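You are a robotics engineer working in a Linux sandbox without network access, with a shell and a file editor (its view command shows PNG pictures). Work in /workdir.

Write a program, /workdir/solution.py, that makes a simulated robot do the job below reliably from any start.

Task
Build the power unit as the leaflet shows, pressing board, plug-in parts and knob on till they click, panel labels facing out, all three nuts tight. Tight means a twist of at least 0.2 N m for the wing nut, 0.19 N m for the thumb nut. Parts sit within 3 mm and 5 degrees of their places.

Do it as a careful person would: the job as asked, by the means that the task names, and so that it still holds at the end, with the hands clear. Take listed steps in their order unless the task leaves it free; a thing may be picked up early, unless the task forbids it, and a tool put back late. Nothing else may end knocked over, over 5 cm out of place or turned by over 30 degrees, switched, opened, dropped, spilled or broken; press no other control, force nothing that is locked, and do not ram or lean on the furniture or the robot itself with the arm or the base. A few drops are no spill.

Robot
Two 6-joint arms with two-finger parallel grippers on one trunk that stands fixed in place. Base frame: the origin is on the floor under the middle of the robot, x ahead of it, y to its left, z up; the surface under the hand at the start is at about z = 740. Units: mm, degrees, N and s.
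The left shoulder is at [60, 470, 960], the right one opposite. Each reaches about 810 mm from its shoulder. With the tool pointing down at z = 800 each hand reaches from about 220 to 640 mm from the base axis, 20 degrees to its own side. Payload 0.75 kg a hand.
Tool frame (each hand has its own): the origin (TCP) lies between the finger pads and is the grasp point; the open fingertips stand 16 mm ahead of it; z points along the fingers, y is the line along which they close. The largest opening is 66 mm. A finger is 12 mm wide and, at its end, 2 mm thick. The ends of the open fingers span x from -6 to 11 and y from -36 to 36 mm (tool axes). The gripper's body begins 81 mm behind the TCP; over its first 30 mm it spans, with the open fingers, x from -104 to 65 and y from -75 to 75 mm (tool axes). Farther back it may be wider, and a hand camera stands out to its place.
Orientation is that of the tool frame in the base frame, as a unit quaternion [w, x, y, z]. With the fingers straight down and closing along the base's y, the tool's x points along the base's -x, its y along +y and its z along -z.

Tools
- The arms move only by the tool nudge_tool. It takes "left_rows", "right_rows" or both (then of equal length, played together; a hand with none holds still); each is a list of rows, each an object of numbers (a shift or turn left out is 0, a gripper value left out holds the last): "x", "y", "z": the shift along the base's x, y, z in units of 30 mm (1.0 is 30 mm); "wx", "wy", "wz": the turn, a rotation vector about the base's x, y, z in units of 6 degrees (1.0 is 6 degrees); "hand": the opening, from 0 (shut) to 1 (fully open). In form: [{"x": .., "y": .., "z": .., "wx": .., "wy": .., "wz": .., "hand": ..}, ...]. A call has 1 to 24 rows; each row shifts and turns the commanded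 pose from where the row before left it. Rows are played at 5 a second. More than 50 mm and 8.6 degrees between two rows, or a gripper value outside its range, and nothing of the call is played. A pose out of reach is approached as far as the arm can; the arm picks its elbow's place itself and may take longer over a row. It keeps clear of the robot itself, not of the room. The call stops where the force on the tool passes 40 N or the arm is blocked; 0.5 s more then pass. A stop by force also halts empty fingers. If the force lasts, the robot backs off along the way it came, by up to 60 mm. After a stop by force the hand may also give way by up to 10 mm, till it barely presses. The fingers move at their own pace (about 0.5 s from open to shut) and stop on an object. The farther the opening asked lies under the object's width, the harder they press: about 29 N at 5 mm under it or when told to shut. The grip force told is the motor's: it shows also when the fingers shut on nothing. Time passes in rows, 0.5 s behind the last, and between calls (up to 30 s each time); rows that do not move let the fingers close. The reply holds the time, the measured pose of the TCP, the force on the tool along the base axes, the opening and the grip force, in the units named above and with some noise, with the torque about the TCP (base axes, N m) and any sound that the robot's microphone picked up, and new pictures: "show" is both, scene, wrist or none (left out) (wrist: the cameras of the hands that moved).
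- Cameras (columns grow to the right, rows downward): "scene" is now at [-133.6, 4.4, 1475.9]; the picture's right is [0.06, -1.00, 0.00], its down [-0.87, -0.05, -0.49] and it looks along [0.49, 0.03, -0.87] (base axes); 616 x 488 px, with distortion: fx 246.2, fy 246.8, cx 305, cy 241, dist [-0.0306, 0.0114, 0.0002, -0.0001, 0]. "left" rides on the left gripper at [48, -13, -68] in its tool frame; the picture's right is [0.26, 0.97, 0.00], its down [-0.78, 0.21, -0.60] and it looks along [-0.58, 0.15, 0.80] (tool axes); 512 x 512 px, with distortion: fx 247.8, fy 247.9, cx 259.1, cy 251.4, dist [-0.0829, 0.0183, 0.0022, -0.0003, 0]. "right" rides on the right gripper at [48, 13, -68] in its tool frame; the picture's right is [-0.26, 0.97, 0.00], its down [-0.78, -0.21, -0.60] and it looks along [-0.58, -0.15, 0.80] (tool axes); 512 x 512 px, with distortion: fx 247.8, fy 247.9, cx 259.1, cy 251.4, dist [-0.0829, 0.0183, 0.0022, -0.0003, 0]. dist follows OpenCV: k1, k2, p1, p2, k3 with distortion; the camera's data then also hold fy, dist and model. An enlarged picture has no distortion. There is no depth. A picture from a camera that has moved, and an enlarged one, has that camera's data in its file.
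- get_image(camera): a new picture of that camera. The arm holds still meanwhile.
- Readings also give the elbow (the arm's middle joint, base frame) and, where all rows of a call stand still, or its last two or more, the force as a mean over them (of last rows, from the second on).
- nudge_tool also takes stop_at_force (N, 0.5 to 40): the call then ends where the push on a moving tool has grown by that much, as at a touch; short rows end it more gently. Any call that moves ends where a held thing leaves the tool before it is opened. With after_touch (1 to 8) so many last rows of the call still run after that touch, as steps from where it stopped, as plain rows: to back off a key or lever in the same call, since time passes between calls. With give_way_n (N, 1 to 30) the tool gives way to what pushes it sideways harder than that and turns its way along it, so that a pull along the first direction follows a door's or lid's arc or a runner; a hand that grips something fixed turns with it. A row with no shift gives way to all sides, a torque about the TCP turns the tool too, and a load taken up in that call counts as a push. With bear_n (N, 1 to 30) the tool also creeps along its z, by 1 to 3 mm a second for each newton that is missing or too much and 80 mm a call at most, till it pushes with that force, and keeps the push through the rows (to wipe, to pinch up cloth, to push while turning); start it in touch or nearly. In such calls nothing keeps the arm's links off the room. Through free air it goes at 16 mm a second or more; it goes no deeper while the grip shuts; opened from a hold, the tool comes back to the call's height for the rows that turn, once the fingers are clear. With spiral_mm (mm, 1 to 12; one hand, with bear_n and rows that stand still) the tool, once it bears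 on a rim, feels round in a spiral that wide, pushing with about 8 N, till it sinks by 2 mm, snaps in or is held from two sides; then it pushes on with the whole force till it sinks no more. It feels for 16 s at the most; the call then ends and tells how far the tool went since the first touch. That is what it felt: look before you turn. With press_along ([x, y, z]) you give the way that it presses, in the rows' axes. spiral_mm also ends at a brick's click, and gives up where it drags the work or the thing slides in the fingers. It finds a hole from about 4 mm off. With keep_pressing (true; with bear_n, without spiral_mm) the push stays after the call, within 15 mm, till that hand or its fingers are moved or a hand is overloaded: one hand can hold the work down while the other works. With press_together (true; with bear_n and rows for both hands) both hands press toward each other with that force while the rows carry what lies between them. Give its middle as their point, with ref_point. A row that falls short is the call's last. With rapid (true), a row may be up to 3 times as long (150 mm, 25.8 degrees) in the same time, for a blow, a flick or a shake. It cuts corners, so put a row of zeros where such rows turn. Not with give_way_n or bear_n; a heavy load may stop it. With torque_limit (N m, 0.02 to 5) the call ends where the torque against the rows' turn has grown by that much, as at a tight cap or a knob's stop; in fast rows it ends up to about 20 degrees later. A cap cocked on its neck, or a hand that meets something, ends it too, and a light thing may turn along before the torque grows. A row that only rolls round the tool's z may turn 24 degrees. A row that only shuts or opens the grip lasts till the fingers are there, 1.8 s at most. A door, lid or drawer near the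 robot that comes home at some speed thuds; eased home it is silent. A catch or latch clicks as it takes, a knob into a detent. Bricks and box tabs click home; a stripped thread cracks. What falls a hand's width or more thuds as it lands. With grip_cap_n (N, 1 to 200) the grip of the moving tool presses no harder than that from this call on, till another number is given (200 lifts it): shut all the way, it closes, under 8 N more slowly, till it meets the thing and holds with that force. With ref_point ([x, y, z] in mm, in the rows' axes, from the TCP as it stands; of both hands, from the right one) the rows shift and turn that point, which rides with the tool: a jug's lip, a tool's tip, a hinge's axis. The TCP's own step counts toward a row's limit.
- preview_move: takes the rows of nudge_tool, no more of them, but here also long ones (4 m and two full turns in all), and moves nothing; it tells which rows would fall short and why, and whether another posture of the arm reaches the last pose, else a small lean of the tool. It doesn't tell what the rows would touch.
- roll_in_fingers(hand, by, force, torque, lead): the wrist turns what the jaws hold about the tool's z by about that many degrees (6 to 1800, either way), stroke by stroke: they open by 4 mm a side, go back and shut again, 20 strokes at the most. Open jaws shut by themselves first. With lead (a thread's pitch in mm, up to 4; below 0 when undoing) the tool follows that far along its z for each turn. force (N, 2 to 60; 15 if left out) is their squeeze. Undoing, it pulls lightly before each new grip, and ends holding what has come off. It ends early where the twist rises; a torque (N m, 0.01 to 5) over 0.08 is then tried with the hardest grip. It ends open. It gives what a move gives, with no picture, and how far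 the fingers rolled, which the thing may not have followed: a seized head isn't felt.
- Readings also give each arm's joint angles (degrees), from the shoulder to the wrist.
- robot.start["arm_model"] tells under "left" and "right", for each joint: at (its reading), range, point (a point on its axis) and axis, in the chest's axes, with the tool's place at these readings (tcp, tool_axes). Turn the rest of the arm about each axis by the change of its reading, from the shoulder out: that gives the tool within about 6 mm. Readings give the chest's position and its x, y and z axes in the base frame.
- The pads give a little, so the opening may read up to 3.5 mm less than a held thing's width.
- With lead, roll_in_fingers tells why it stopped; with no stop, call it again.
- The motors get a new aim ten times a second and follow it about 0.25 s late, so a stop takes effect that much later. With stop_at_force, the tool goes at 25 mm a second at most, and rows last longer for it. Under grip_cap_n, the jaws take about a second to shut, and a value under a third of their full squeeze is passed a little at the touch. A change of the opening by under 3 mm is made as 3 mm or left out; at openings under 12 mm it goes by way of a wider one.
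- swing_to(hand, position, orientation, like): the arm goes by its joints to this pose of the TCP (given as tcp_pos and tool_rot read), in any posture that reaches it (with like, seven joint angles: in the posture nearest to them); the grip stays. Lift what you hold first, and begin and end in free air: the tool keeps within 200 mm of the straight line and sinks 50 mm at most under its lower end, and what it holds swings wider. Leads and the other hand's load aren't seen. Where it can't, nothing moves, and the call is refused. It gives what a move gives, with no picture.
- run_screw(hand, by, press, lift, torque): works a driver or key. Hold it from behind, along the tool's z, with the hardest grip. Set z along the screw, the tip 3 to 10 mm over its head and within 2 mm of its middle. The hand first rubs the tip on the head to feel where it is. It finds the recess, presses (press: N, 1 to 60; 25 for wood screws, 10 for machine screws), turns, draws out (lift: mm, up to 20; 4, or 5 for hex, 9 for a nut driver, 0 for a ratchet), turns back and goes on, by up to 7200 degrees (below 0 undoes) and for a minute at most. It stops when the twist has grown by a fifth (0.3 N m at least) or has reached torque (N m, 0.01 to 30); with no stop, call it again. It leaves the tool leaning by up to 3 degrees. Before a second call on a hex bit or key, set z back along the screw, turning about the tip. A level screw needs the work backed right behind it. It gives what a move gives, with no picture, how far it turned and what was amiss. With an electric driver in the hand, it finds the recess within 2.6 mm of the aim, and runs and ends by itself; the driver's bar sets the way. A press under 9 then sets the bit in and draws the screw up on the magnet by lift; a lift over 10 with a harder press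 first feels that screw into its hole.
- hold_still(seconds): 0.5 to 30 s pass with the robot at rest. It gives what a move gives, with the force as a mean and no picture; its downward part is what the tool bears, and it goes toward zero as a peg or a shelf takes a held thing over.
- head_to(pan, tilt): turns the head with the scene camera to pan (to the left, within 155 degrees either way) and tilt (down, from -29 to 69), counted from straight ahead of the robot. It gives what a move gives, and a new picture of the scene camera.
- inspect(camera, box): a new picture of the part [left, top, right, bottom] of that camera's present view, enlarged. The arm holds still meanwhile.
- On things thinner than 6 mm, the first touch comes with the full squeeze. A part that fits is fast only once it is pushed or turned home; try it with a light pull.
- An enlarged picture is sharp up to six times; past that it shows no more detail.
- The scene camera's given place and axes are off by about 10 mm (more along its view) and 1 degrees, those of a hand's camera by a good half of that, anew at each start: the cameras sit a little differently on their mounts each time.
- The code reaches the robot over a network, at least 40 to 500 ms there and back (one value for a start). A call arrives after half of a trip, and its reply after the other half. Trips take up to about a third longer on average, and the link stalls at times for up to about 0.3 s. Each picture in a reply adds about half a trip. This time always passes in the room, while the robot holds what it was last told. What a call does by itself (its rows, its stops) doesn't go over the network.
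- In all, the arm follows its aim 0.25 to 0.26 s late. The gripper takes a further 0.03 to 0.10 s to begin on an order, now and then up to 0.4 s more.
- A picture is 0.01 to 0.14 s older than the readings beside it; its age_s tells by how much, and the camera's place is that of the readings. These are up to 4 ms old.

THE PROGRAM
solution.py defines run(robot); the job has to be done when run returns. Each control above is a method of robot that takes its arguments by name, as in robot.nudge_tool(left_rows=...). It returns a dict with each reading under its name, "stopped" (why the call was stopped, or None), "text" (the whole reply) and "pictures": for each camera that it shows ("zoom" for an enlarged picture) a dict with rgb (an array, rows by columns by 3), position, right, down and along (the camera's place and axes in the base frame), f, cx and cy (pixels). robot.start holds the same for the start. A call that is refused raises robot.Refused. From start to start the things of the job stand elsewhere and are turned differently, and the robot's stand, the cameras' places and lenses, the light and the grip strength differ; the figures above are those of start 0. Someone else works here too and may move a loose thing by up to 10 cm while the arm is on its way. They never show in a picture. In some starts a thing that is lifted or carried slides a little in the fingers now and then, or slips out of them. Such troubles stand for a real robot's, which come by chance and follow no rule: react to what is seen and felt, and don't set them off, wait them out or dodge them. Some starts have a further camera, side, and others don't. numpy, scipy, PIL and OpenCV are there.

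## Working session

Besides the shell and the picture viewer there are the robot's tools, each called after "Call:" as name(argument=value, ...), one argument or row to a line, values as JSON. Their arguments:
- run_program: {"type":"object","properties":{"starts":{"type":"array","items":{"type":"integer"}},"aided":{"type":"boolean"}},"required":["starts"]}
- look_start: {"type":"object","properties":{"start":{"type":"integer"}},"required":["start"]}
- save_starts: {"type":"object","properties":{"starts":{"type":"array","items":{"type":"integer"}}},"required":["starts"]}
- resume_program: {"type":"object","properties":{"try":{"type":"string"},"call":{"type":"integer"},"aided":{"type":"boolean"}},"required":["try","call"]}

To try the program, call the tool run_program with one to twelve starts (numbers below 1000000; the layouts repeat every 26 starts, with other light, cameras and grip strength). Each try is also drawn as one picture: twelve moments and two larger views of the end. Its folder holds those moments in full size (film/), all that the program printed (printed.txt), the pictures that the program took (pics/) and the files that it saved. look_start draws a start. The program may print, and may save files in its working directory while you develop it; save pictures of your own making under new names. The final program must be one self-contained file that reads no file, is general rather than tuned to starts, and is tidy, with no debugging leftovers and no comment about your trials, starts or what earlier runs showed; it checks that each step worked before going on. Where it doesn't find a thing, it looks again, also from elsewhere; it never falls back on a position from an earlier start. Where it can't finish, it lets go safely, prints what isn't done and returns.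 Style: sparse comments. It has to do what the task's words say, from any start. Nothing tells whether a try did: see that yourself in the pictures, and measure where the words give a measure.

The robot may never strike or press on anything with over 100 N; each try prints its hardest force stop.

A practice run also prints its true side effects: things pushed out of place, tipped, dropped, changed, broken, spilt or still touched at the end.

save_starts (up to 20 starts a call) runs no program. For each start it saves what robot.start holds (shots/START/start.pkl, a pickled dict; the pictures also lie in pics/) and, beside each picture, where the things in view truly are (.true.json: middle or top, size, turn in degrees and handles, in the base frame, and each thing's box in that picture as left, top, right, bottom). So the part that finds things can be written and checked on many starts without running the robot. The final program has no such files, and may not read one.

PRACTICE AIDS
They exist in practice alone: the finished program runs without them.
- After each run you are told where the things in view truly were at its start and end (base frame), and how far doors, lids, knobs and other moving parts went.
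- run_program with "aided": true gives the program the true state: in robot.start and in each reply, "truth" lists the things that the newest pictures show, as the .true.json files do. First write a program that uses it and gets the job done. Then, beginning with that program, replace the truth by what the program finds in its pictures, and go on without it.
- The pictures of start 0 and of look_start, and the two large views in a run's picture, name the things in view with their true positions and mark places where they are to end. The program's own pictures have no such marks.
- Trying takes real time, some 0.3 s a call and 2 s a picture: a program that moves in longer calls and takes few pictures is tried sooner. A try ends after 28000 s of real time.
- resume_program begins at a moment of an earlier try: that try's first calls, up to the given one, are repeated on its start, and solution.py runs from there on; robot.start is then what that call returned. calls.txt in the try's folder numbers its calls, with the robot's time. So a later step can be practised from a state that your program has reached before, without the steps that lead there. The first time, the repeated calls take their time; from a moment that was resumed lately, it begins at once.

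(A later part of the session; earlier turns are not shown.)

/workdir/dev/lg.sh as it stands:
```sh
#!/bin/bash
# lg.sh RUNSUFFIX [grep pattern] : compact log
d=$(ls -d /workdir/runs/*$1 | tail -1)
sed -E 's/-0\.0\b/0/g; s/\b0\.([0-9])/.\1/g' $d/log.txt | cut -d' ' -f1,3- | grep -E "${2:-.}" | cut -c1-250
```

```bash
cd /workdir && dev/lg.sh 'start18' | grep -v "turn -180" | head -120
```

```text
215 == pick wing nut 1.57 right 34 .81
218 sight wing nut .84 .61 528 [.2 .1 -.4 .1 -.3 -.1]
222 at [-.9 -.9 .6 .0 .1 .4]
223 grip 32.40 33.00
225 held .85 530 [-.2 -.1 -.3 .4 .3 .3] 32.40
225 put 1.57 False [376.0 -56.0 740.0]
227 held .94 536 [.0 .0 0 -.1 .0 0] 32.40
233 down True [-.2 -.5 -1.1 -.1 .2 .2]
236 == pick wing nut .50 left 34 10.03
239 sight wing nut .87 .67 516 [.1 .1 -1.3 .3 -.2 -.1]
243 at [-1.0 .5 .2 -.2 0 -.2]
244 grip 32.40 33.00
246 held .75 563 [.2 -.2 -.2 .9 .0 -.1] 32.40
246 put .26 True [518.1 352.5 788.6]
248 held .83 569 [.1 -.1 -.3 .4 0 .3] 32.40
249 unit .68 429 [.1 .2 -.2 .3 .5 .2]
252 held .87 574 [.0 .0 -.1 -.1 -.1 -.1] 32.40
253 unit .69 405 [-.1 -.1 -.1 .0 -.1 -.1]
254 at [.3 .4 -.6 .3 -.3 .0]
258 sunk [.4 .7 4.7 .3 -.5 .0]
258 q5 4.70
259 turn 30 29.91 h 4.78 lag .09 Tz .09 w 32.40 [.1 .3]
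260 pull 4.92
261 turn 30 59.80 h 4.48 lag .11 Tz .11 w 32.40 [0 .1]
262 pull 4.69
263 turn 30 89.74 h 4.34 lag .06 Tz .13 w 32.40 [-.3 .3]
264 pull 4.48
265 turn 60 149.47 h 4.05 lag .27 Tz -.01 w 32.40 [-.8 .5]
266 pull 4.19
273 held .71 595 [-1.1 -.1 -2.1 .6 .1 .2] 32.70
274 turn 180 328.96 h 3.24 lag .51 Tz .01 w 32.70 [-.6 .5]
280 turn 15 343.78 h 1.90 lag .18 Tz .06 w 32.20 [-1.1 .8]
281 turn 15 358.83 h 1.99 lag -.05 Tz .07 w 32.20 [-1.2 1.1]
282 turn 15 373.97 h 1.69 lag -.14 Tz .11 w 32.20 [-1.1 1.4]
283 turn 15 389.08 h 1.66 lag -.12 Tz .10 w 32.20 [-.6 1.5]
284 turn 15 404.09 h 1.44 lag -.00 Tz .10 w 32.20 [-.4 1.6]
285 turn 15 419.03 h 1.45 lag .06 Tz .06 w 32.20 [-.2 1.6]
286 turn 15 433.82 h 1.21 lag .21 Tz .06 w 32.20 [.6 1.6]
287 turn 15 448.76 h 1.04 lag .05 Tz .01 w 32.20 [.4 1.6]
288 turn 15 463.73 h .84 lag .04 Tz -.02 w 32.20 [.5 1.3]
289 turn 15 479.06 h .73 lag -.33 Tz .01 w 32.20 [.8 1.0]
290 turn 15 494.37 h .51 lag -.31 Tz .04 w 32.20 [.9 .8]
291 turn 15 509.45 h .21 lag -.08 Tz .01 w 32.20 [.6 .4]
297 turn 15 524.30 h -1.10 lag .15 Tz .11 w 31.70 [.3 1.1]
298 turn 15 538.88 h -1.14 lag .42 Tz .10 w 31.70 [.5 .9]
299 turn 15 553.69 h -1.09 lag .18 Tz .10 w 31.70 [.4 .8]
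300 turn 15 568.59 h -1.08 lag .11 Tz .12 w 31.70 [.5 .7]
301 turn 15 583.78 h -1.39 lag -.19 Tz .11 w 31.70 [.5 .4]
302 turn 15 598.40 h -1.56 lag .38 Tz .11 w 31.70 [.5 .4]
303 turn 15 613.47 h -1.63 lag -.07 Tz .08 w 31.70 [.2 .1]
304 turn 15 628.03 h -1.94 lag .44 Tz .05 w 31.70 [.2 .2]
305 turn 15 642.87 h -2.22 lag .17 Tz .04 w 31.70 [.1 .1]
306 turn 15 657.94 h -2.32 lag -.07 Tz .01 w 31.70 [-.3 0]
307 turn 15 672.90 h -2.51 lag .04 Tz .02 w 31.50 [-.6 .1]
308 turn 15 687.51 h -2.70 lag .39 Tz -.01 w 31.50 [-.6 .2]
314 held .82 581 [.8 0 -6.5 .8 .9 .3] 31.30
315 turn 180 867.69 h 2.07 lag -.18 Tz .01 w 31.30 [-.6 .4]
321 turn 180 1048.31 h 1.92 lag -.62 Tz .00 w 31.50 [.3 .1]
327 turn 15 1062.94 h .92 lag .37 Tz .07 w 36.80 [2.1 -2.9]
328 turn 15 1077.45 h 1.44 lag .49 Tz .10 w 36.80 [1.3 -3.3]
329 turn 15 1091.99 h 1.22 lag .46 Tz .09 w 36.80 [.4 -3.4]
330 turn 15 1106.14 h 1.44 lag .85 Tz .17 w 36.60 [-.6 -3.3]
331 turn 15 1120.98 h 1.24 lag .17 Tz .08 w 36.60 [-1.5 -2.8]
332 turn 15 1135.38 h 1.18 lag .59 Tz .18 w 36.60 [-2.2 -2.4]
333 turn 15 1150.41 h 1.20 lag -.02 Tz .09 w 36.60 [-2.9 -1.5]
334 turn 15 1165.28 h 1.01 lag .13 Tz .14 w 36.80 [-3.2 -.9]
335 turn 15 1180.12 h .95 lag .16 Tz .03 w 36.80 [-3.4 .0]
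336 turn 15 1194.67 h .72 lag .45 Tz .07 w 36.80 [-3.5 1.0]
337 turn 15 1209.44 h .74 lag .23 Tz .05 w 36.80 [-3.4 1.9]
338 turn 15 1224.21 h .84 lag .23 Tz .09 w 36.80 [-3.0 2.6]
344 held .75 577 [-3.2 .2 .3 -1.2 -.4 1.1] 31.50
345 turn 15 1238.95 h 1.07 lag .27 Tz .06 w 31.30 [.4 1.0]
346 turn 15 1253.39 h 1.21 lag .55 Tz .06 w 31.30 [.5 .9]
347 turn 15 1267.77 h 1.07 lag .62 Tz .14 w 31.30 [.5 .7]
348 turn 15 1282.47 h 1.04 lag .31 Tz .11 w 31.30 [.2 .6]
349 turn 15 1296.73 h .82 lag .73 Tz .15 w 31.30 [.2 .5]
350 turn 15 1311.32 h .82 lag .41 Tz .11 w 31.30 [.1 .2]
351 turn 15 1325.61 h .85 lag .71 Tz .13 w 31.30 [-.2 .2]
352 turn 15 1340.16 h .69 lag .45 Tz .14 w 31.30 [-.3 .3]
353 turn 15 1354.75 h .67 lag .41 Tz .10 w 31.30 [-.4 .4]
354 turn 15 1369.13 h .75 lag .62 Tz .05 w 31.30 [-.4 .3]
355 turn 15 1383.34 h .67 lag .79 Tz .06 w 31.30 [-.8 .3]
356 turn 15 1397.82 h .52 lag .52 Tz .07 w 31.30 [-1.0 .8]
362 turn 15 1412.38 h .98 lag .44 Tz .14 w 31.30 [-2.6 .6]
363 turn 15 1426.68 h .79 lag .69 Tz .09 w 31.30 [-2.4 1.4]
364 turn 15 1440.95 h .72 lag .73 Tz .16 w 31.30 [-2.1 1.9]
365 turn 15 1455.35 h .95 lag .60 Tz .12 w 31.30 [-1.8 2.5]
366 turn 15 1469.63 h .79 lag .72 Tz .15 w 31.30 [-1.2 3.0]
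367 turn 15 1483.91 h .71 lag .73 Tz .15 w 31.30 [-.5 3.4]
368 turn 15 1498.20 h .68 lag .71 Tz .19 w 31.30 [.0 3.6]
369 turn 15 1512.50 h .58 lag .70 Tz .13 w 31.30 [.6 3.5]
370 turn 15 1526.97 h .78 lag .53 Tz .09 w 31.30 [1.3 3.3]
371 turn 15 1541.47 h .66 lag .50 Tz .11 w 31.50 [1.7 3.0]
372 turn 15 1555.80 h .70 lag .67 Tz .21 w 31.50 [2.4 2.4]
373 turn 15 1570.48 h .89 lag .32 Tz .10 w 31.50 [2.6 2.0]
379 turn 15 1584.98 h 1.51 lag .50 Tz .12 w 31.70 [1.9 1.8]
380 turn 15 1599.59 h 1.49 lag .40 Tz .08 w 31.50 [2.3 1.2]
381 turn 15 1614.04 h 1.16 lag .55 Tz .10 w 31.50 [2.1 .6]
382 turn 15 1628.48 h 1.14 lag .56 Tz .13 w 31.50 [2.1 .1]
383 turn 15 1643.23 h 1.07 lag .25 Tz .12 w 31.50 [1.8 -.4]
384 turn 15 1657.64 h 1.10 lag .59 Tz .14 w 31.50 [1.4 -.6]
385 turn 15 1671.95 h 1.06 lag .69 Tz .12 w 31.50 [.9 -1.0]
386 turn 15 1686.38 h .99 lag .57 Tz .16 w 31.50 [.5 -1.1]
387 turn 15 1700.74 h 1.07 lag .64 Tz .04 w 31.50 [-.1 -1.1]
388 turn 15 1715.09 h 1.00 lag .64 Tz .05 w 31.50 [-.6 -1.2]
389 turn 15 1729.74 h 1.05 lag .36 Tz .08 w 31.70 [-1.3 -.8]
390 turn 15 1744.62 h .98 lag .12 Tz .07 w 31.70 [-1.9 -.4]
396 held .79 563 [-2.6 -.3 1.7 1.7 4.5 -2.4] 31.70
397 turn 15 1759.16 h -.11 lag .46 Tz .04 w 31.70 [1.4 1.2]
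398 turn 15 1773.71 h -.24 lag .45 Tz .07 w 31.70 [1.2 .8]
399 turn 15 1788.23 h -.25 lag .48 Tz .11 w 31.70 [1.3 .9]
400 turn 15 1802.68 h -.47 lag .55 Tz .11 w 31.70 [1.4 .7]
401 turn 15 1816.82 h -.49 lag .86 Tz .15 w 31.70 [1.3 .5]
402 turn 15 1831.24 h -.42 lag .58 Tz .10 w 31.70 [1.3 .1]
403 turn 15 1845.09 h -.25 lag 1.15 Tz .12 w 31.70 [1.2 -.1]
404 turn 15 1859.30 h -.02 lag .79 Tz .10 w 32.00 [1.2 -.4]
405 turn 15 1873.28 h .07 lag 1.02 Tz .12 w 32.00 [1.0 -.4]
406 turn 15 1887.63 h .08 lag .65 Tz .08 w 32.00 [.6 -.6]
407 turn 15 1901.48 h .14 lag 1.15 Tz .12 w 32.20 [.2 -.5]
408 turn 15 1915.84 h .21 lag .65 Tz .10 w 32.20 [-.2 -.5]
```

```bash
cd /workdir && wc -l src/*.py dev/*.py dev/*.sh && ls runs | tail -5
```

```text
   100 src/a_geom.py
   127 src/b_shape.py
   163 src/c_parts.py
   218 src/d_vision.py
   107 src/e_arm.py
   225 src/f_motion.py
    97 src/g_calibrate.py
   244 src/h_find.py
   173 src/i_things.py
   130 src/j_plan.py
   241 src/k_world.py
   165 src/m_build.py
     9 dev/c1.py
    10 dev/c2.py
    25 dev/d1.py
    16 dev/d2.py
     5 dev/d3.py
    35 dev/d4.py
     5 dev/d5.py
    10 dev/ed.py
    89 dev/env.py
    39 dev/f1.py
    36 dev/f2.py
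    34 dev/harness.py
     4 dev/j1.py
    13 dev/j2.py
    31 dev/j3.py
     7 dev/j4.py
    15 dev/j5.py
    17 dev/k1.py
     7 dev/k10.py
    27 dev/k11.py
    21 dev/k2.py
    27 dev/k3.py
    12 dev/k4.py
    11 dev/k5.py
    13 dev/k6.py
    28 dev/k7.py
    20 dev/k8.py
    37 dev/k9.py
    69 dev/kin0.py
     8 dev/l1.py
    18 dev/m1.py
    36 dev/m2.py
    43 dev/m3.py
    34 dev/m4.py
    13 dev/p1.py
    14 dev/p2.py
    13 dev/p3.py
    14 dev/s1.py
    10 dev/s2.py
    24 dev/s3.py
     9 dev/s4.py
     6 dev/s5.py
    10 dev/sheet.py
     2 dev/show.py
    30 dev/t1.py
     5 dev/t2.py
    15 dev/t3.py
     9 dev/top.py
    46 dev/try1.py
    10 dev/v1.py
     4 dev/v2.py
    10 dev/v3.py
    52 dev/v4.py
    10 dev/v5.py
    11 dev/v6.py
    38 dev/vis.py
    10 dev/w1.py
    19 dev/w2.py
    14 dev/go.sh
     4 dev/lg.sh
  3203 total
022_start18
023_start0
024_start18
025_start18
026_start18
```

```bash
cd /workdir && cat src/a_geom.py src/b_shape.py src/c_parts.py
```

```text
"""Builds the power unit of the leaflet, guided by the hand cameras. Units: mm, N, radians."""
import copy
import os
from collections import namedtuple
from itertools import combinations, product

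os.environ.setdefault("OPENBLAS_NUM_THREADS", "1")

import cv2
import numpy as np
from scipy.spatial import ConvexHull, KDTree
from scipy.spatial.transform import Rotation

cv2.setNumThreads(1)

DEG = np.pi / 180
BENCH = 740.0
UP = np.array([0.0, 0.0, 1.0])
norm = np.linalg.norm


# ---------------------------------------------------------------- poses (4 x 4 matrices)

def shift(x, y=None, z=None):
    T = np.eye(4)
    T[:3, 3] = x if y is None else (x, y, z)
    return T


def turn(vector):
    T = np.eye(4)
    T[:3, :3] = cv2.Rodrigues(np.array(vector, float))[0]
    return T


def rx(a):
    return turn((a, 0, 0))


def ry(a):
    return turn((0, a, 0))


def rz(a):
    return turn((0, 0, a))


def inv(T):
    out = np.eye(4)
    out[:3, :3] = T[:3, :3].T
    out[:3, 3] = -T[:3, 3] @ T[:3, :3]
    return out


def apply(T, points):
    return np.asarray(points, float) @ T[:3, :3].T + T[:3, 3]


def posed(poses, points):
    return points @ np.swapaxes(poses[..., :3, :3], -1, -2) + poses[..., None, :3, 3]


def raised(T, height):
    return shift(0, 0, height) @ T


def rotvec(T):
    return cv2.Rodrigues(np.ascontiguousarray(T[:3, :3]))[0].ravel()


def moved(T, d):
    """T shifted by d[:3] and turned about its own origin by d[3:], both in the outer axes."""
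    out = turn(d[3:]) @ T
    out[:3, 3] = T[:3, 3] + d[:3]
    return out


def offset(A, B):
    """The d for which moved(A, d) is B."""
    return np.r_[B[:3, 3] - A[:3, 3], rotvec(B[:3, :3] @ A[:3, :3].T)]


def about(point, T):
    return shift(point) @ T @ shift(-np.asarray(point, float))


def heading(v):
    return np.arctan2(v[1], v[0])


def wrap(a):
    return (a + np.pi) % (2 * np.pi) - np.pi


def unit(v):
    return v / (norm(v, axis=-1, keepdims=True) + 1e-12)


def skew(v):
    return np.array([[0, -v[2], v[1]], [v[2], 0, -v[0]], [-v[1], v[0], 0]])


# ---------------------------------------------------------------- shapes made of convex solids

PALETTE = dict(
    bench=(110, 140, 170), black=(42, 42, 44), white=(205, 203, 195), metal=(170, 170, 170),
    grey=(122, 124, 124), teal=(45, 110, 125), pcb=(40, 100, 50), cream=(200, 190, 165),
    pink=(210, 125, 145), yellow=(215, 180, 35), copper=(150, 75, 25), navy=(35, 52, 135),
    red=(220, 45, 35), green=(50, 160, 80), orange=(235, 120, 30), brass=(165, 135, 50),
    ink=(65, 65, 65), finger=(40, 40, 40), gold=(190, 150, 60))
COLOUR = {name: i for i, name in enumerate(PALETTE)}
OPPONENT = np.array([[0.4, 0.4, 0.2], [1.3, -1.3, 0], [0.65, 0.65, -1.3]], np.float32) / 255
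LOOKS = np.array(list(PALETTE.values()), np.float32) @ OPPONENT.T


class Solid:
    """A convex solid between two polygons. Only its edges named in `use` are looked for:
    b(ottom), t(op), s(ide)."""

    def __init__(self, bottom, top, colour, use="bts"):
        self.bottom, self.top = np.array(bottom, float), np.array(top, float)
        self.colour, self.use = colour, use

    def at(self, T):
        return Solid(apply(T, self.bottom), apply(T, self.top), self.colour, self.use)


def prism(outline, z0, z1, colour, use="bts", top=None):
    low, high = np.array(outline, float), np.array(outline if top is None else top, float)
    return Solid(np.c_[low, np.full(len(low), z0)], np.c_[high, np.full(len(low), z1)], colour, use)


def rect(w, d, x=0.0, y=0.0):
    return np.array([(-w, -d), (w, -d), (w, d), (-w, d)]) / 2 + (x, y)


def circle(r, x=0.0, y=0.0):
    n = 32 if r > 17 else 24 if r > 5.2 else 14
    a = np.arange(n) * 2 * np.pi / n
    return np.c_[np.cos(a), np.sin(a)] * r * (1 + 3.3 / n ** 2) + (x, y)


def keyed(w, d, cut):
    a, b = w / 2, d / 2
    return [(-a, -b), (a, -b), (a, b - cut), (a - cut, b), (-a, b)]


def blunted(w, d, cut):
    a, b = w / 2, d / 2
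    half = np.array([(cut - a, -b), (a - cut, -b), (a, cut - b), (a, b - cut)])
    return np.vstack([half, -half])


def block(x0, x1, y0, y1, z0, z1, colour, use="bts"):
    return prism([(x0, y0), (x1, y0), (x1, y1), (x0, y1)], z0, z1, colour, use)


class Shape:
    def __init__(self, solids):
        self.solids = solids
        planes, first, colours, edges, balls = [], [], [], [], []
        for s in solids:
            lo, hi, n, k = s.bottom, s.top, len(s.bottom), len(colours)
            lo2, hi2 = np.roll(lo, -1, 0), np.roll(hi, -1, 0)
            normals = unit(np.vstack([np.cross(hi2 - lo, hi - lo2),
                                      np.cross(lo, lo2).sum(0), np.cross(hi, hi2).sum(0)]))
            through = np.vstack([(lo + lo2 + hi + hi2) / 4, lo.mean(0), hi.mean(0)])
            middle = through[-2:].mean(0)
            normals *= np.sign(((through - middle) * normals).sum(1))[:, None]
            planes.append(np.c_[normals, -(normals * through).sum(1)])
            first.append(k)
            colours += [COLOUR[s.colour]] * (n + 2)
            balls.append(np.r_[middle, norm(np.vstack([lo, hi]) - middle, axis=1).max()])
            for i in range(n):
                if "b" in s.use:
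                    edges.append((*lo[i], *lo2[i], k + i, k + n, 0))
                if "t" in s.use:
                    edges.append((*hi[i], *hi2[i], k + i, k + n + 1, 0))
                if "s" in s.use:
                    edges.append((*lo[i], *hi[i], k + i, k + (i - 1) % n, n > 10))
        self.planes = np.vstack(planes)
        self.first = np.r_[first, len(colours)]
        self.colours, self.balls = np.array(colours), np.array(balls)
        edges = np.array(edges).reshape(-1, 9)
        self.a, self.b = edges[:, :3], edges[:, 3:6]
        self.faces, self.smooth = edges[:, 6:8].astype(int), edges[:, 8] > 0
        self.corners = np.vstack([np.vstack([s.bottom, s.top]) for s in solids])
        self.low, self.high = self.corners.min(0), self.corners.max(0)
        self.middle = (self.low + self.high) / 2
        self.radius = norm(self.corners - self.middle, axis=1).max()

    def cast(self, origin, rays):
        """Distance along each unit ray to the shape, and the face that it meets."""
        depth, face = np.full(len(rays), np.inf), np.zeros(len(rays), int)
        to = self.balls[:, :3] - origin
        near = (to * to).sum(1)[:, None] - (to @ rays.T) ** 2 < self.balls[:, 3:] ** 2
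        height = self.planes[:, :3] @ origin + self.planes[:, 3]
        for s in np.flatnonzero(near.any(1)):
            i, own = np.flatnonzero(near[s]), slice(self.first[s], self.first[s + 1])
            slope = rays[i] @ self.planes[own, :3].T + 1e-12
            t = -height[own] / slope
            entering = np.where(slope < 0, t, -np.inf)
            enter = entering.max(1)
            hit = (enter < np.where(slope > 0, t, np.inf).min(1)) & (enter > 0) & (enter < depth[i])
            depth[i[hit]], face[i[hit]] = enter[hit], entering[hit].argmax(1) + own.start
        return depth, face

    def distance(self, points):
        """A lower bound of each point's distance from the shape; negative inside."""
        height = points @ self.planes[:, :3].T + self.planes[:, 3]
        return np.maximum.reduceat(height, self.first[:-1], axis=1).min(1)


def cast(bodies, origin, rays):
    """Depth, colour, normal and body index where the rays meet the (shape, pose) bodies."""
    depth, colour = np.full(len(rays), np.inf), np.zeros(len(rays), int)
    normal, who = np.tile(UP, (len(rays), 1)), np.full(len(rays), -1)
    for k, (shape, T) in enumerate(bodies):
        to = apply(T, shape.middle) - origin
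        i = np.flatnonzero(to @ to - (rays @ to) ** 2 < shape.radius ** 2)
        if len(i):
            d, face = shape.cast(apply(inv(T), origin), rays[i] @ T[:3, :3])
            hit = d < depth[i]
            i, face = i[hit], face[hit]
            depth[i], colour[i], who[i] = d[hit], shape.colours[face], k
            normal[i] = shape.planes[face, :3] @ T[:3, :3].T
    return depth, colour, normal, who


# ---------------------------------------------------------------- the parts
# Each stands on z = 0 as it sits in the unit: x along the unit, -y its front, keyed corner at +x +y.

def rod(r, z0, z1, colour, use="bts", x=0.0, y=0.0, r_top=None):
    outline = circle(r)
    return prism(outline + (x, y), z0, z1, colour, use, outline * (r_top or r) / r + (x, y))


def spot(outline, z, colour):
    return prism(outline, z, z + 0.05, colour, "t")


def socket(x, y, w, d, z0, z1, colour, cut=0.0):
    a, b = w / 2 + 0.45, d / 2 + 0.45
    section = [(0, z0), (2.55, z0), (2.55, z1), (1.2, z1), (0, z1 - 1.2)]
    mitres = [[(s * (a + out), t * (b + out), z) for out, z in section]
              for s, t in ((1, 1), (-1, 1), (-1, -1), (1, -1))]
    walls = [Solid(mitres[i - 1], mitres[i], colour, "s") for i in range(4)]
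    if cut:
        walls.append(prism([(a, b), (a - cut, b), (a, b - cut)], z0, z1 - 1.2, colour))
    return [s.at(shift(x, y, 0)) for s in walls]


def plug(w, d, cut, colour):
    tabs = [block(s * (w / 2 + 0.05), s * (w / 2 - 8), -2, 2, -0.05, 3, "metal") for s in (-1, 1)]
    return [prism(keyed(w, d, cut), 0, 7, colour), *tabs]


def chassis_solids():
    side = [block(120, 132, -73.5, 73.5, 0, 67.9, "teal"), block(125, 132, -82, 82, 0, 67.9, "teal"),
            block(120, 125, 76.5, 82, 0, 67.9, "teal", "bs"), block(120, 125, -82, -76.5, 0, 67.9, "teal", "bs"),
            rod(3, 68, 81.5, "white", "bs", 126), rod(3, 81.5, 83, "white", "ts", 126, 0, 2)]
    posts = [(-28, 56), (-28, -56), (108, 56), (40, 0), (24, 57), (108, -57)]
    return [block(-124, 124, -81.8, 81.8, 0, 6, "grey"), block(38.3, 101.6, -109.8, -81, 0, 6, "grey"),
            *side, *[s.at(rz(np.pi)) for s in side],
            rod(3, 6, 44, "metal", "", -80, 34), rod(3, 44, 57.5, "metal", "s", -80, 34),
            rod(3, 57.5, 59, "metal", "ts", -80, 34, 2),
            *[rod(4.5, 6, 10.85, "white", "bts", x, y) for x, y in posts],
            *[rod(2.6, 11, 20, "white", "", x, y, 1.5) for x, y in posts[4:]],
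            *socket(-80, -40, 15, 50, 6, 22, "black"), *socket(70, -98, 40, 14, 6, 12, "green", 4)]


def board_solids():
    solids = [prism(rect(150, 124), 0, 2, "pcb"), spot(rect(44, 24, 34, 40), 2.2, "pink"),
              prism(rect(22, 12, -4.7, 2), 2, 24, "black"), prism(blunted(14, 22, 2) + (-4.7, 2), 4, 19.3, "yellow"),
              *socket(-50, 40, 26, 26, 2, 8, "cream", 5), *socket(-50, 2, 26, 26, 2, 8, "cream", 5),
              *socket(-48, -38, 32, 28, 2, 8, "cream", 5), *socket(-6, -42, 22, 30, 2, 8, "cream", 5),
              *socket(34, 40, 50, 30, 2, 8, "cream")]
    for y in (-8, -40):
        for s in (-1, 1):
            solids += [prism(rect(9, 14, 43 + s * 19.5, y), 2, 7, "metal", "t"),
                       prism(rect(2.4, 12, 43 + s * 27.2, y), 2, 14.6, "cream"),
                       *[prism(rect(9, 1.6, 43 + s * 19.5, y + t * 7.6), 2, 21, "metal", "",
                               rect(9, 1.6, 43 + s * 19.5, y + t * 9.4)) for t in (-1, 1)]]
    return solids


def lid_solids():
    return [prism(rect(268, 164), 0, 2, "white"),
            *[spot(rect(3.3, 36, x, 50), 2.1, "ink") for x in range(-100, 101, 10)],
            *[spot(circle(3.7, x), 2, "metal") for x in (-126, 126)],
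            prism(blunted(104, 13, 2), 20, 24, "black"), prism(rect(100, 9), 24, 26, "black", ""),
            *[prism(rect(11, 11, x), 2, 20, "black", "") for x in (-45, 45)],
            rod(7.3, 2, 3.5, "grey", "", 70, -48), rod(3, 3.5, 16.5, "metal", "", 70, -48)]


def capacitor_solids():
    return [*plug(26, 26, 5, "black"), rod(11.87, 7, 42, "navy", "bs"), rod(11.87, 42, 43, "navy", r_top=10.9),
            spot(circle(9.5), 43.2, "metal"), block(-3.1, 3.1, 10, 12.1, 7, 41.5, "white")]


def relay_solids():
    return [*plug(22, 30, 5, "black"), prism(rect(19.9, 27.8), 7, 31.3, "red", "bs"),
            prism(rect(19.9, 27.8), 31.3, 32.3, "red", top=rect(18, 26))]


def terminal_solids():
    places = (-15, -5, 5, 15)
    return [*plug(40, 14, 4, "green"), prism(rect(39.8, 13.7), 7.6, 23.2, "green", "bs"),
            prism(rect(39.8, 13.7), 23.2, 24.2, "green", top=rect(38, 12)),
            *[spot(circle(2.7, x), 24.5, "white") for x in places],
            *[spot(rect(6, 6.5, x, 14.5), 6.9, "ink").at(rx(90 * DEG)) for x in places]]


def wing_nut_solids():
    wing = prism([(6.3, 1), (17, 5.1), (17, 14), (10.1, 14), (6.3, 9)], -1.9, 1.9, "metal")
    return [rod(7.1, 0, 9, "metal"), spot(circle(3.35), 9, "grey"),
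            wing.at(rx(90 * DEG)), wing.at(rz(np.pi) @ rx(90 * DEG))]


def fuse_solids():
    cap = [rod(7.07, 15.5, 25.1, "metal", "bs"), rod(7.07, 25.1, 25.6, "metal", "ts", r_top=6.6)]
    along_z = [rod(7, -15.5, 15.5, "white", "s"), *cap, *[s.at(rx(np.pi)) for s in cap]]
    return [s.at(shift(0, 0, 7.1) @ ry(90 * DEG)) for s in along_z]


def panel_solids(colour, prints):
    plate = prism([(-121, 0), (121, 0), (124, 3), (124, 61), (-124, 61), (-124, 3)], -1, 1, colour)
    return [s.at(rx(90 * DEG)) for s in (plate, *prints)]


def stand_solids(length, width, x, y, gap, clip, height):
    return [prism(rect(length, width), 0, 4, "black"),
            *[prism(rect(clip, 3, i * x, j * y + k * gap), 4, height, "black", "")
              for i, j, k in product((-1, 1), repeat=3)]]


LEAFLET_LEAN = 60 * DEG
SHAPES = {name: Shape(solids) for name, solids in {
    "chassis": chassis_solids(),
    "board": board_solids(),
    "lid": lid_solids(),
    "seat": [rod(27, 0, 3, "white"), rod(9.9, 3, 15, "white"), spot(circle(3.4), 15, "grey")],
    "transformer": [rod(23, 0, 3, "copper", "", r_top=26.3), rod(26.3, 3, 7.7, "copper", "s"), rod(27.3, 7.7, 21.2, "yellow"),
                    rod(26.15, 21.2, 28.5, "copper", "ts"), spot(circle(11.7), 28.5, "black")],
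    "disc": [rod(23, 0, 9, "black"), spot(circle(3.4), 9, "ink")],
    "wing nut": wing_nut_solids(),
    "choke": [*plug(32, 28, 5, "black"), rod(12.6, 7, 20.5, "yellow"), spot(circle(5.7), 20.5, "copper")],
    "capacitor": capacitor_solids(),
    "heat sink": [prism(rect(50, 30), 0, 6, "black", "bs"),
                  *[prism(rect(1.6, 30, 6.05 * k), 6, 31.8, "black", "ts" if abs(k) == 4 else "") for k in range(-4, 5)]],
    "relay": relay_solids(),
    "fuse": fuse_solids(),
    "terminal block": terminal_solids(),
    "fan": [prism(rect(15, 50), 0, 50, "black"), spot(rect(8, 16, -25), 7.5, "white").at(ry(90 * DEG))],
    "front panel": panel_solids("white", [spot(rect(84, 28, -56, 33), 1.2, "black")]),
    "rear panel": panel_solids("black", [prism(rect(50, 24, 70, 32), -1.1, -1, "white", "b"),
                                         *[prism(rect(3.5, 38, x, 32), -1.1, 1.1, "grey", "")
                                           for x in range(-104, -47, 8)]]),
    "knob": [rod(12.1, 0, 17, "orange")],
    "thumb nut": [rod(7, 0, 2.5, "brass", ""), rod(12.6, 2.5, 13, "brass"), spot(circle(3.35), 13, "ink")],
    "rack": stand_solids(230, 66, 84, 20, 4.5, 20, 18),
    "fuse holder": stand_solids(84, 70, 19.5, 18, 9, 9, 17),
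    "leaflet": [block(0, 350, -215, 215, -3, 0, "white").at(ry(-LEAFLET_LEAN))],
}.items()}


def finger_solids(side):
    """A finger in tool axes when shut: a triangular frame whose tip alone touches a held thing."""
    def slab(outline, use, thick=1.65, taper=0.377):
        x, z = np.array(outline, float).T
        return Solid(np.c_[x, side * (0.04 + 0.101 * (TIP - z)), z],
                     np.c_[x, side * (thick + taper * (TIP - z)), z], "finger", use)

    def rail(x, slope):
        return lambda z: (x + slope * (TIP - z), z)

    A, a, b, B = rail(-1.28, -0.364), rail(8.02, -0.35), rail(-0.55, 0.18), rail(8.68, 0.218)
    return [slab([A(TIP), B(TIP), B(-0.2), A(-0.2)], "bts"),
            slab([A(-0.2), a(-0.2), a(-26), A(-26)], "bt"), slab([b(-0.2), B(-0.2), B(-26), b(-26)], "bt"),
            slab([A(-26), a(-26), a(-52), A(-52)], "b"), slab([b(-26), B(-26), B(-38), b(-40)], ""),
            slab([b(-40), B(-36), (29, -46), (30.5, -54), (21, -59), (20, -49)], "", 9, 0.28),
            slab([A(-52), (21, -55), (21, -75), (-24, -75)], "", 21, 0.1)]


TIP = 16.0
FINGERS = {side: Shape(finger_solids(side)) for side in (-1, 1)}


def finger_bodies(tool, width):
    return [(shape, tool @ shift(0, side * width / 2, 0)) for side, shape in FINGERS.items()]
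```

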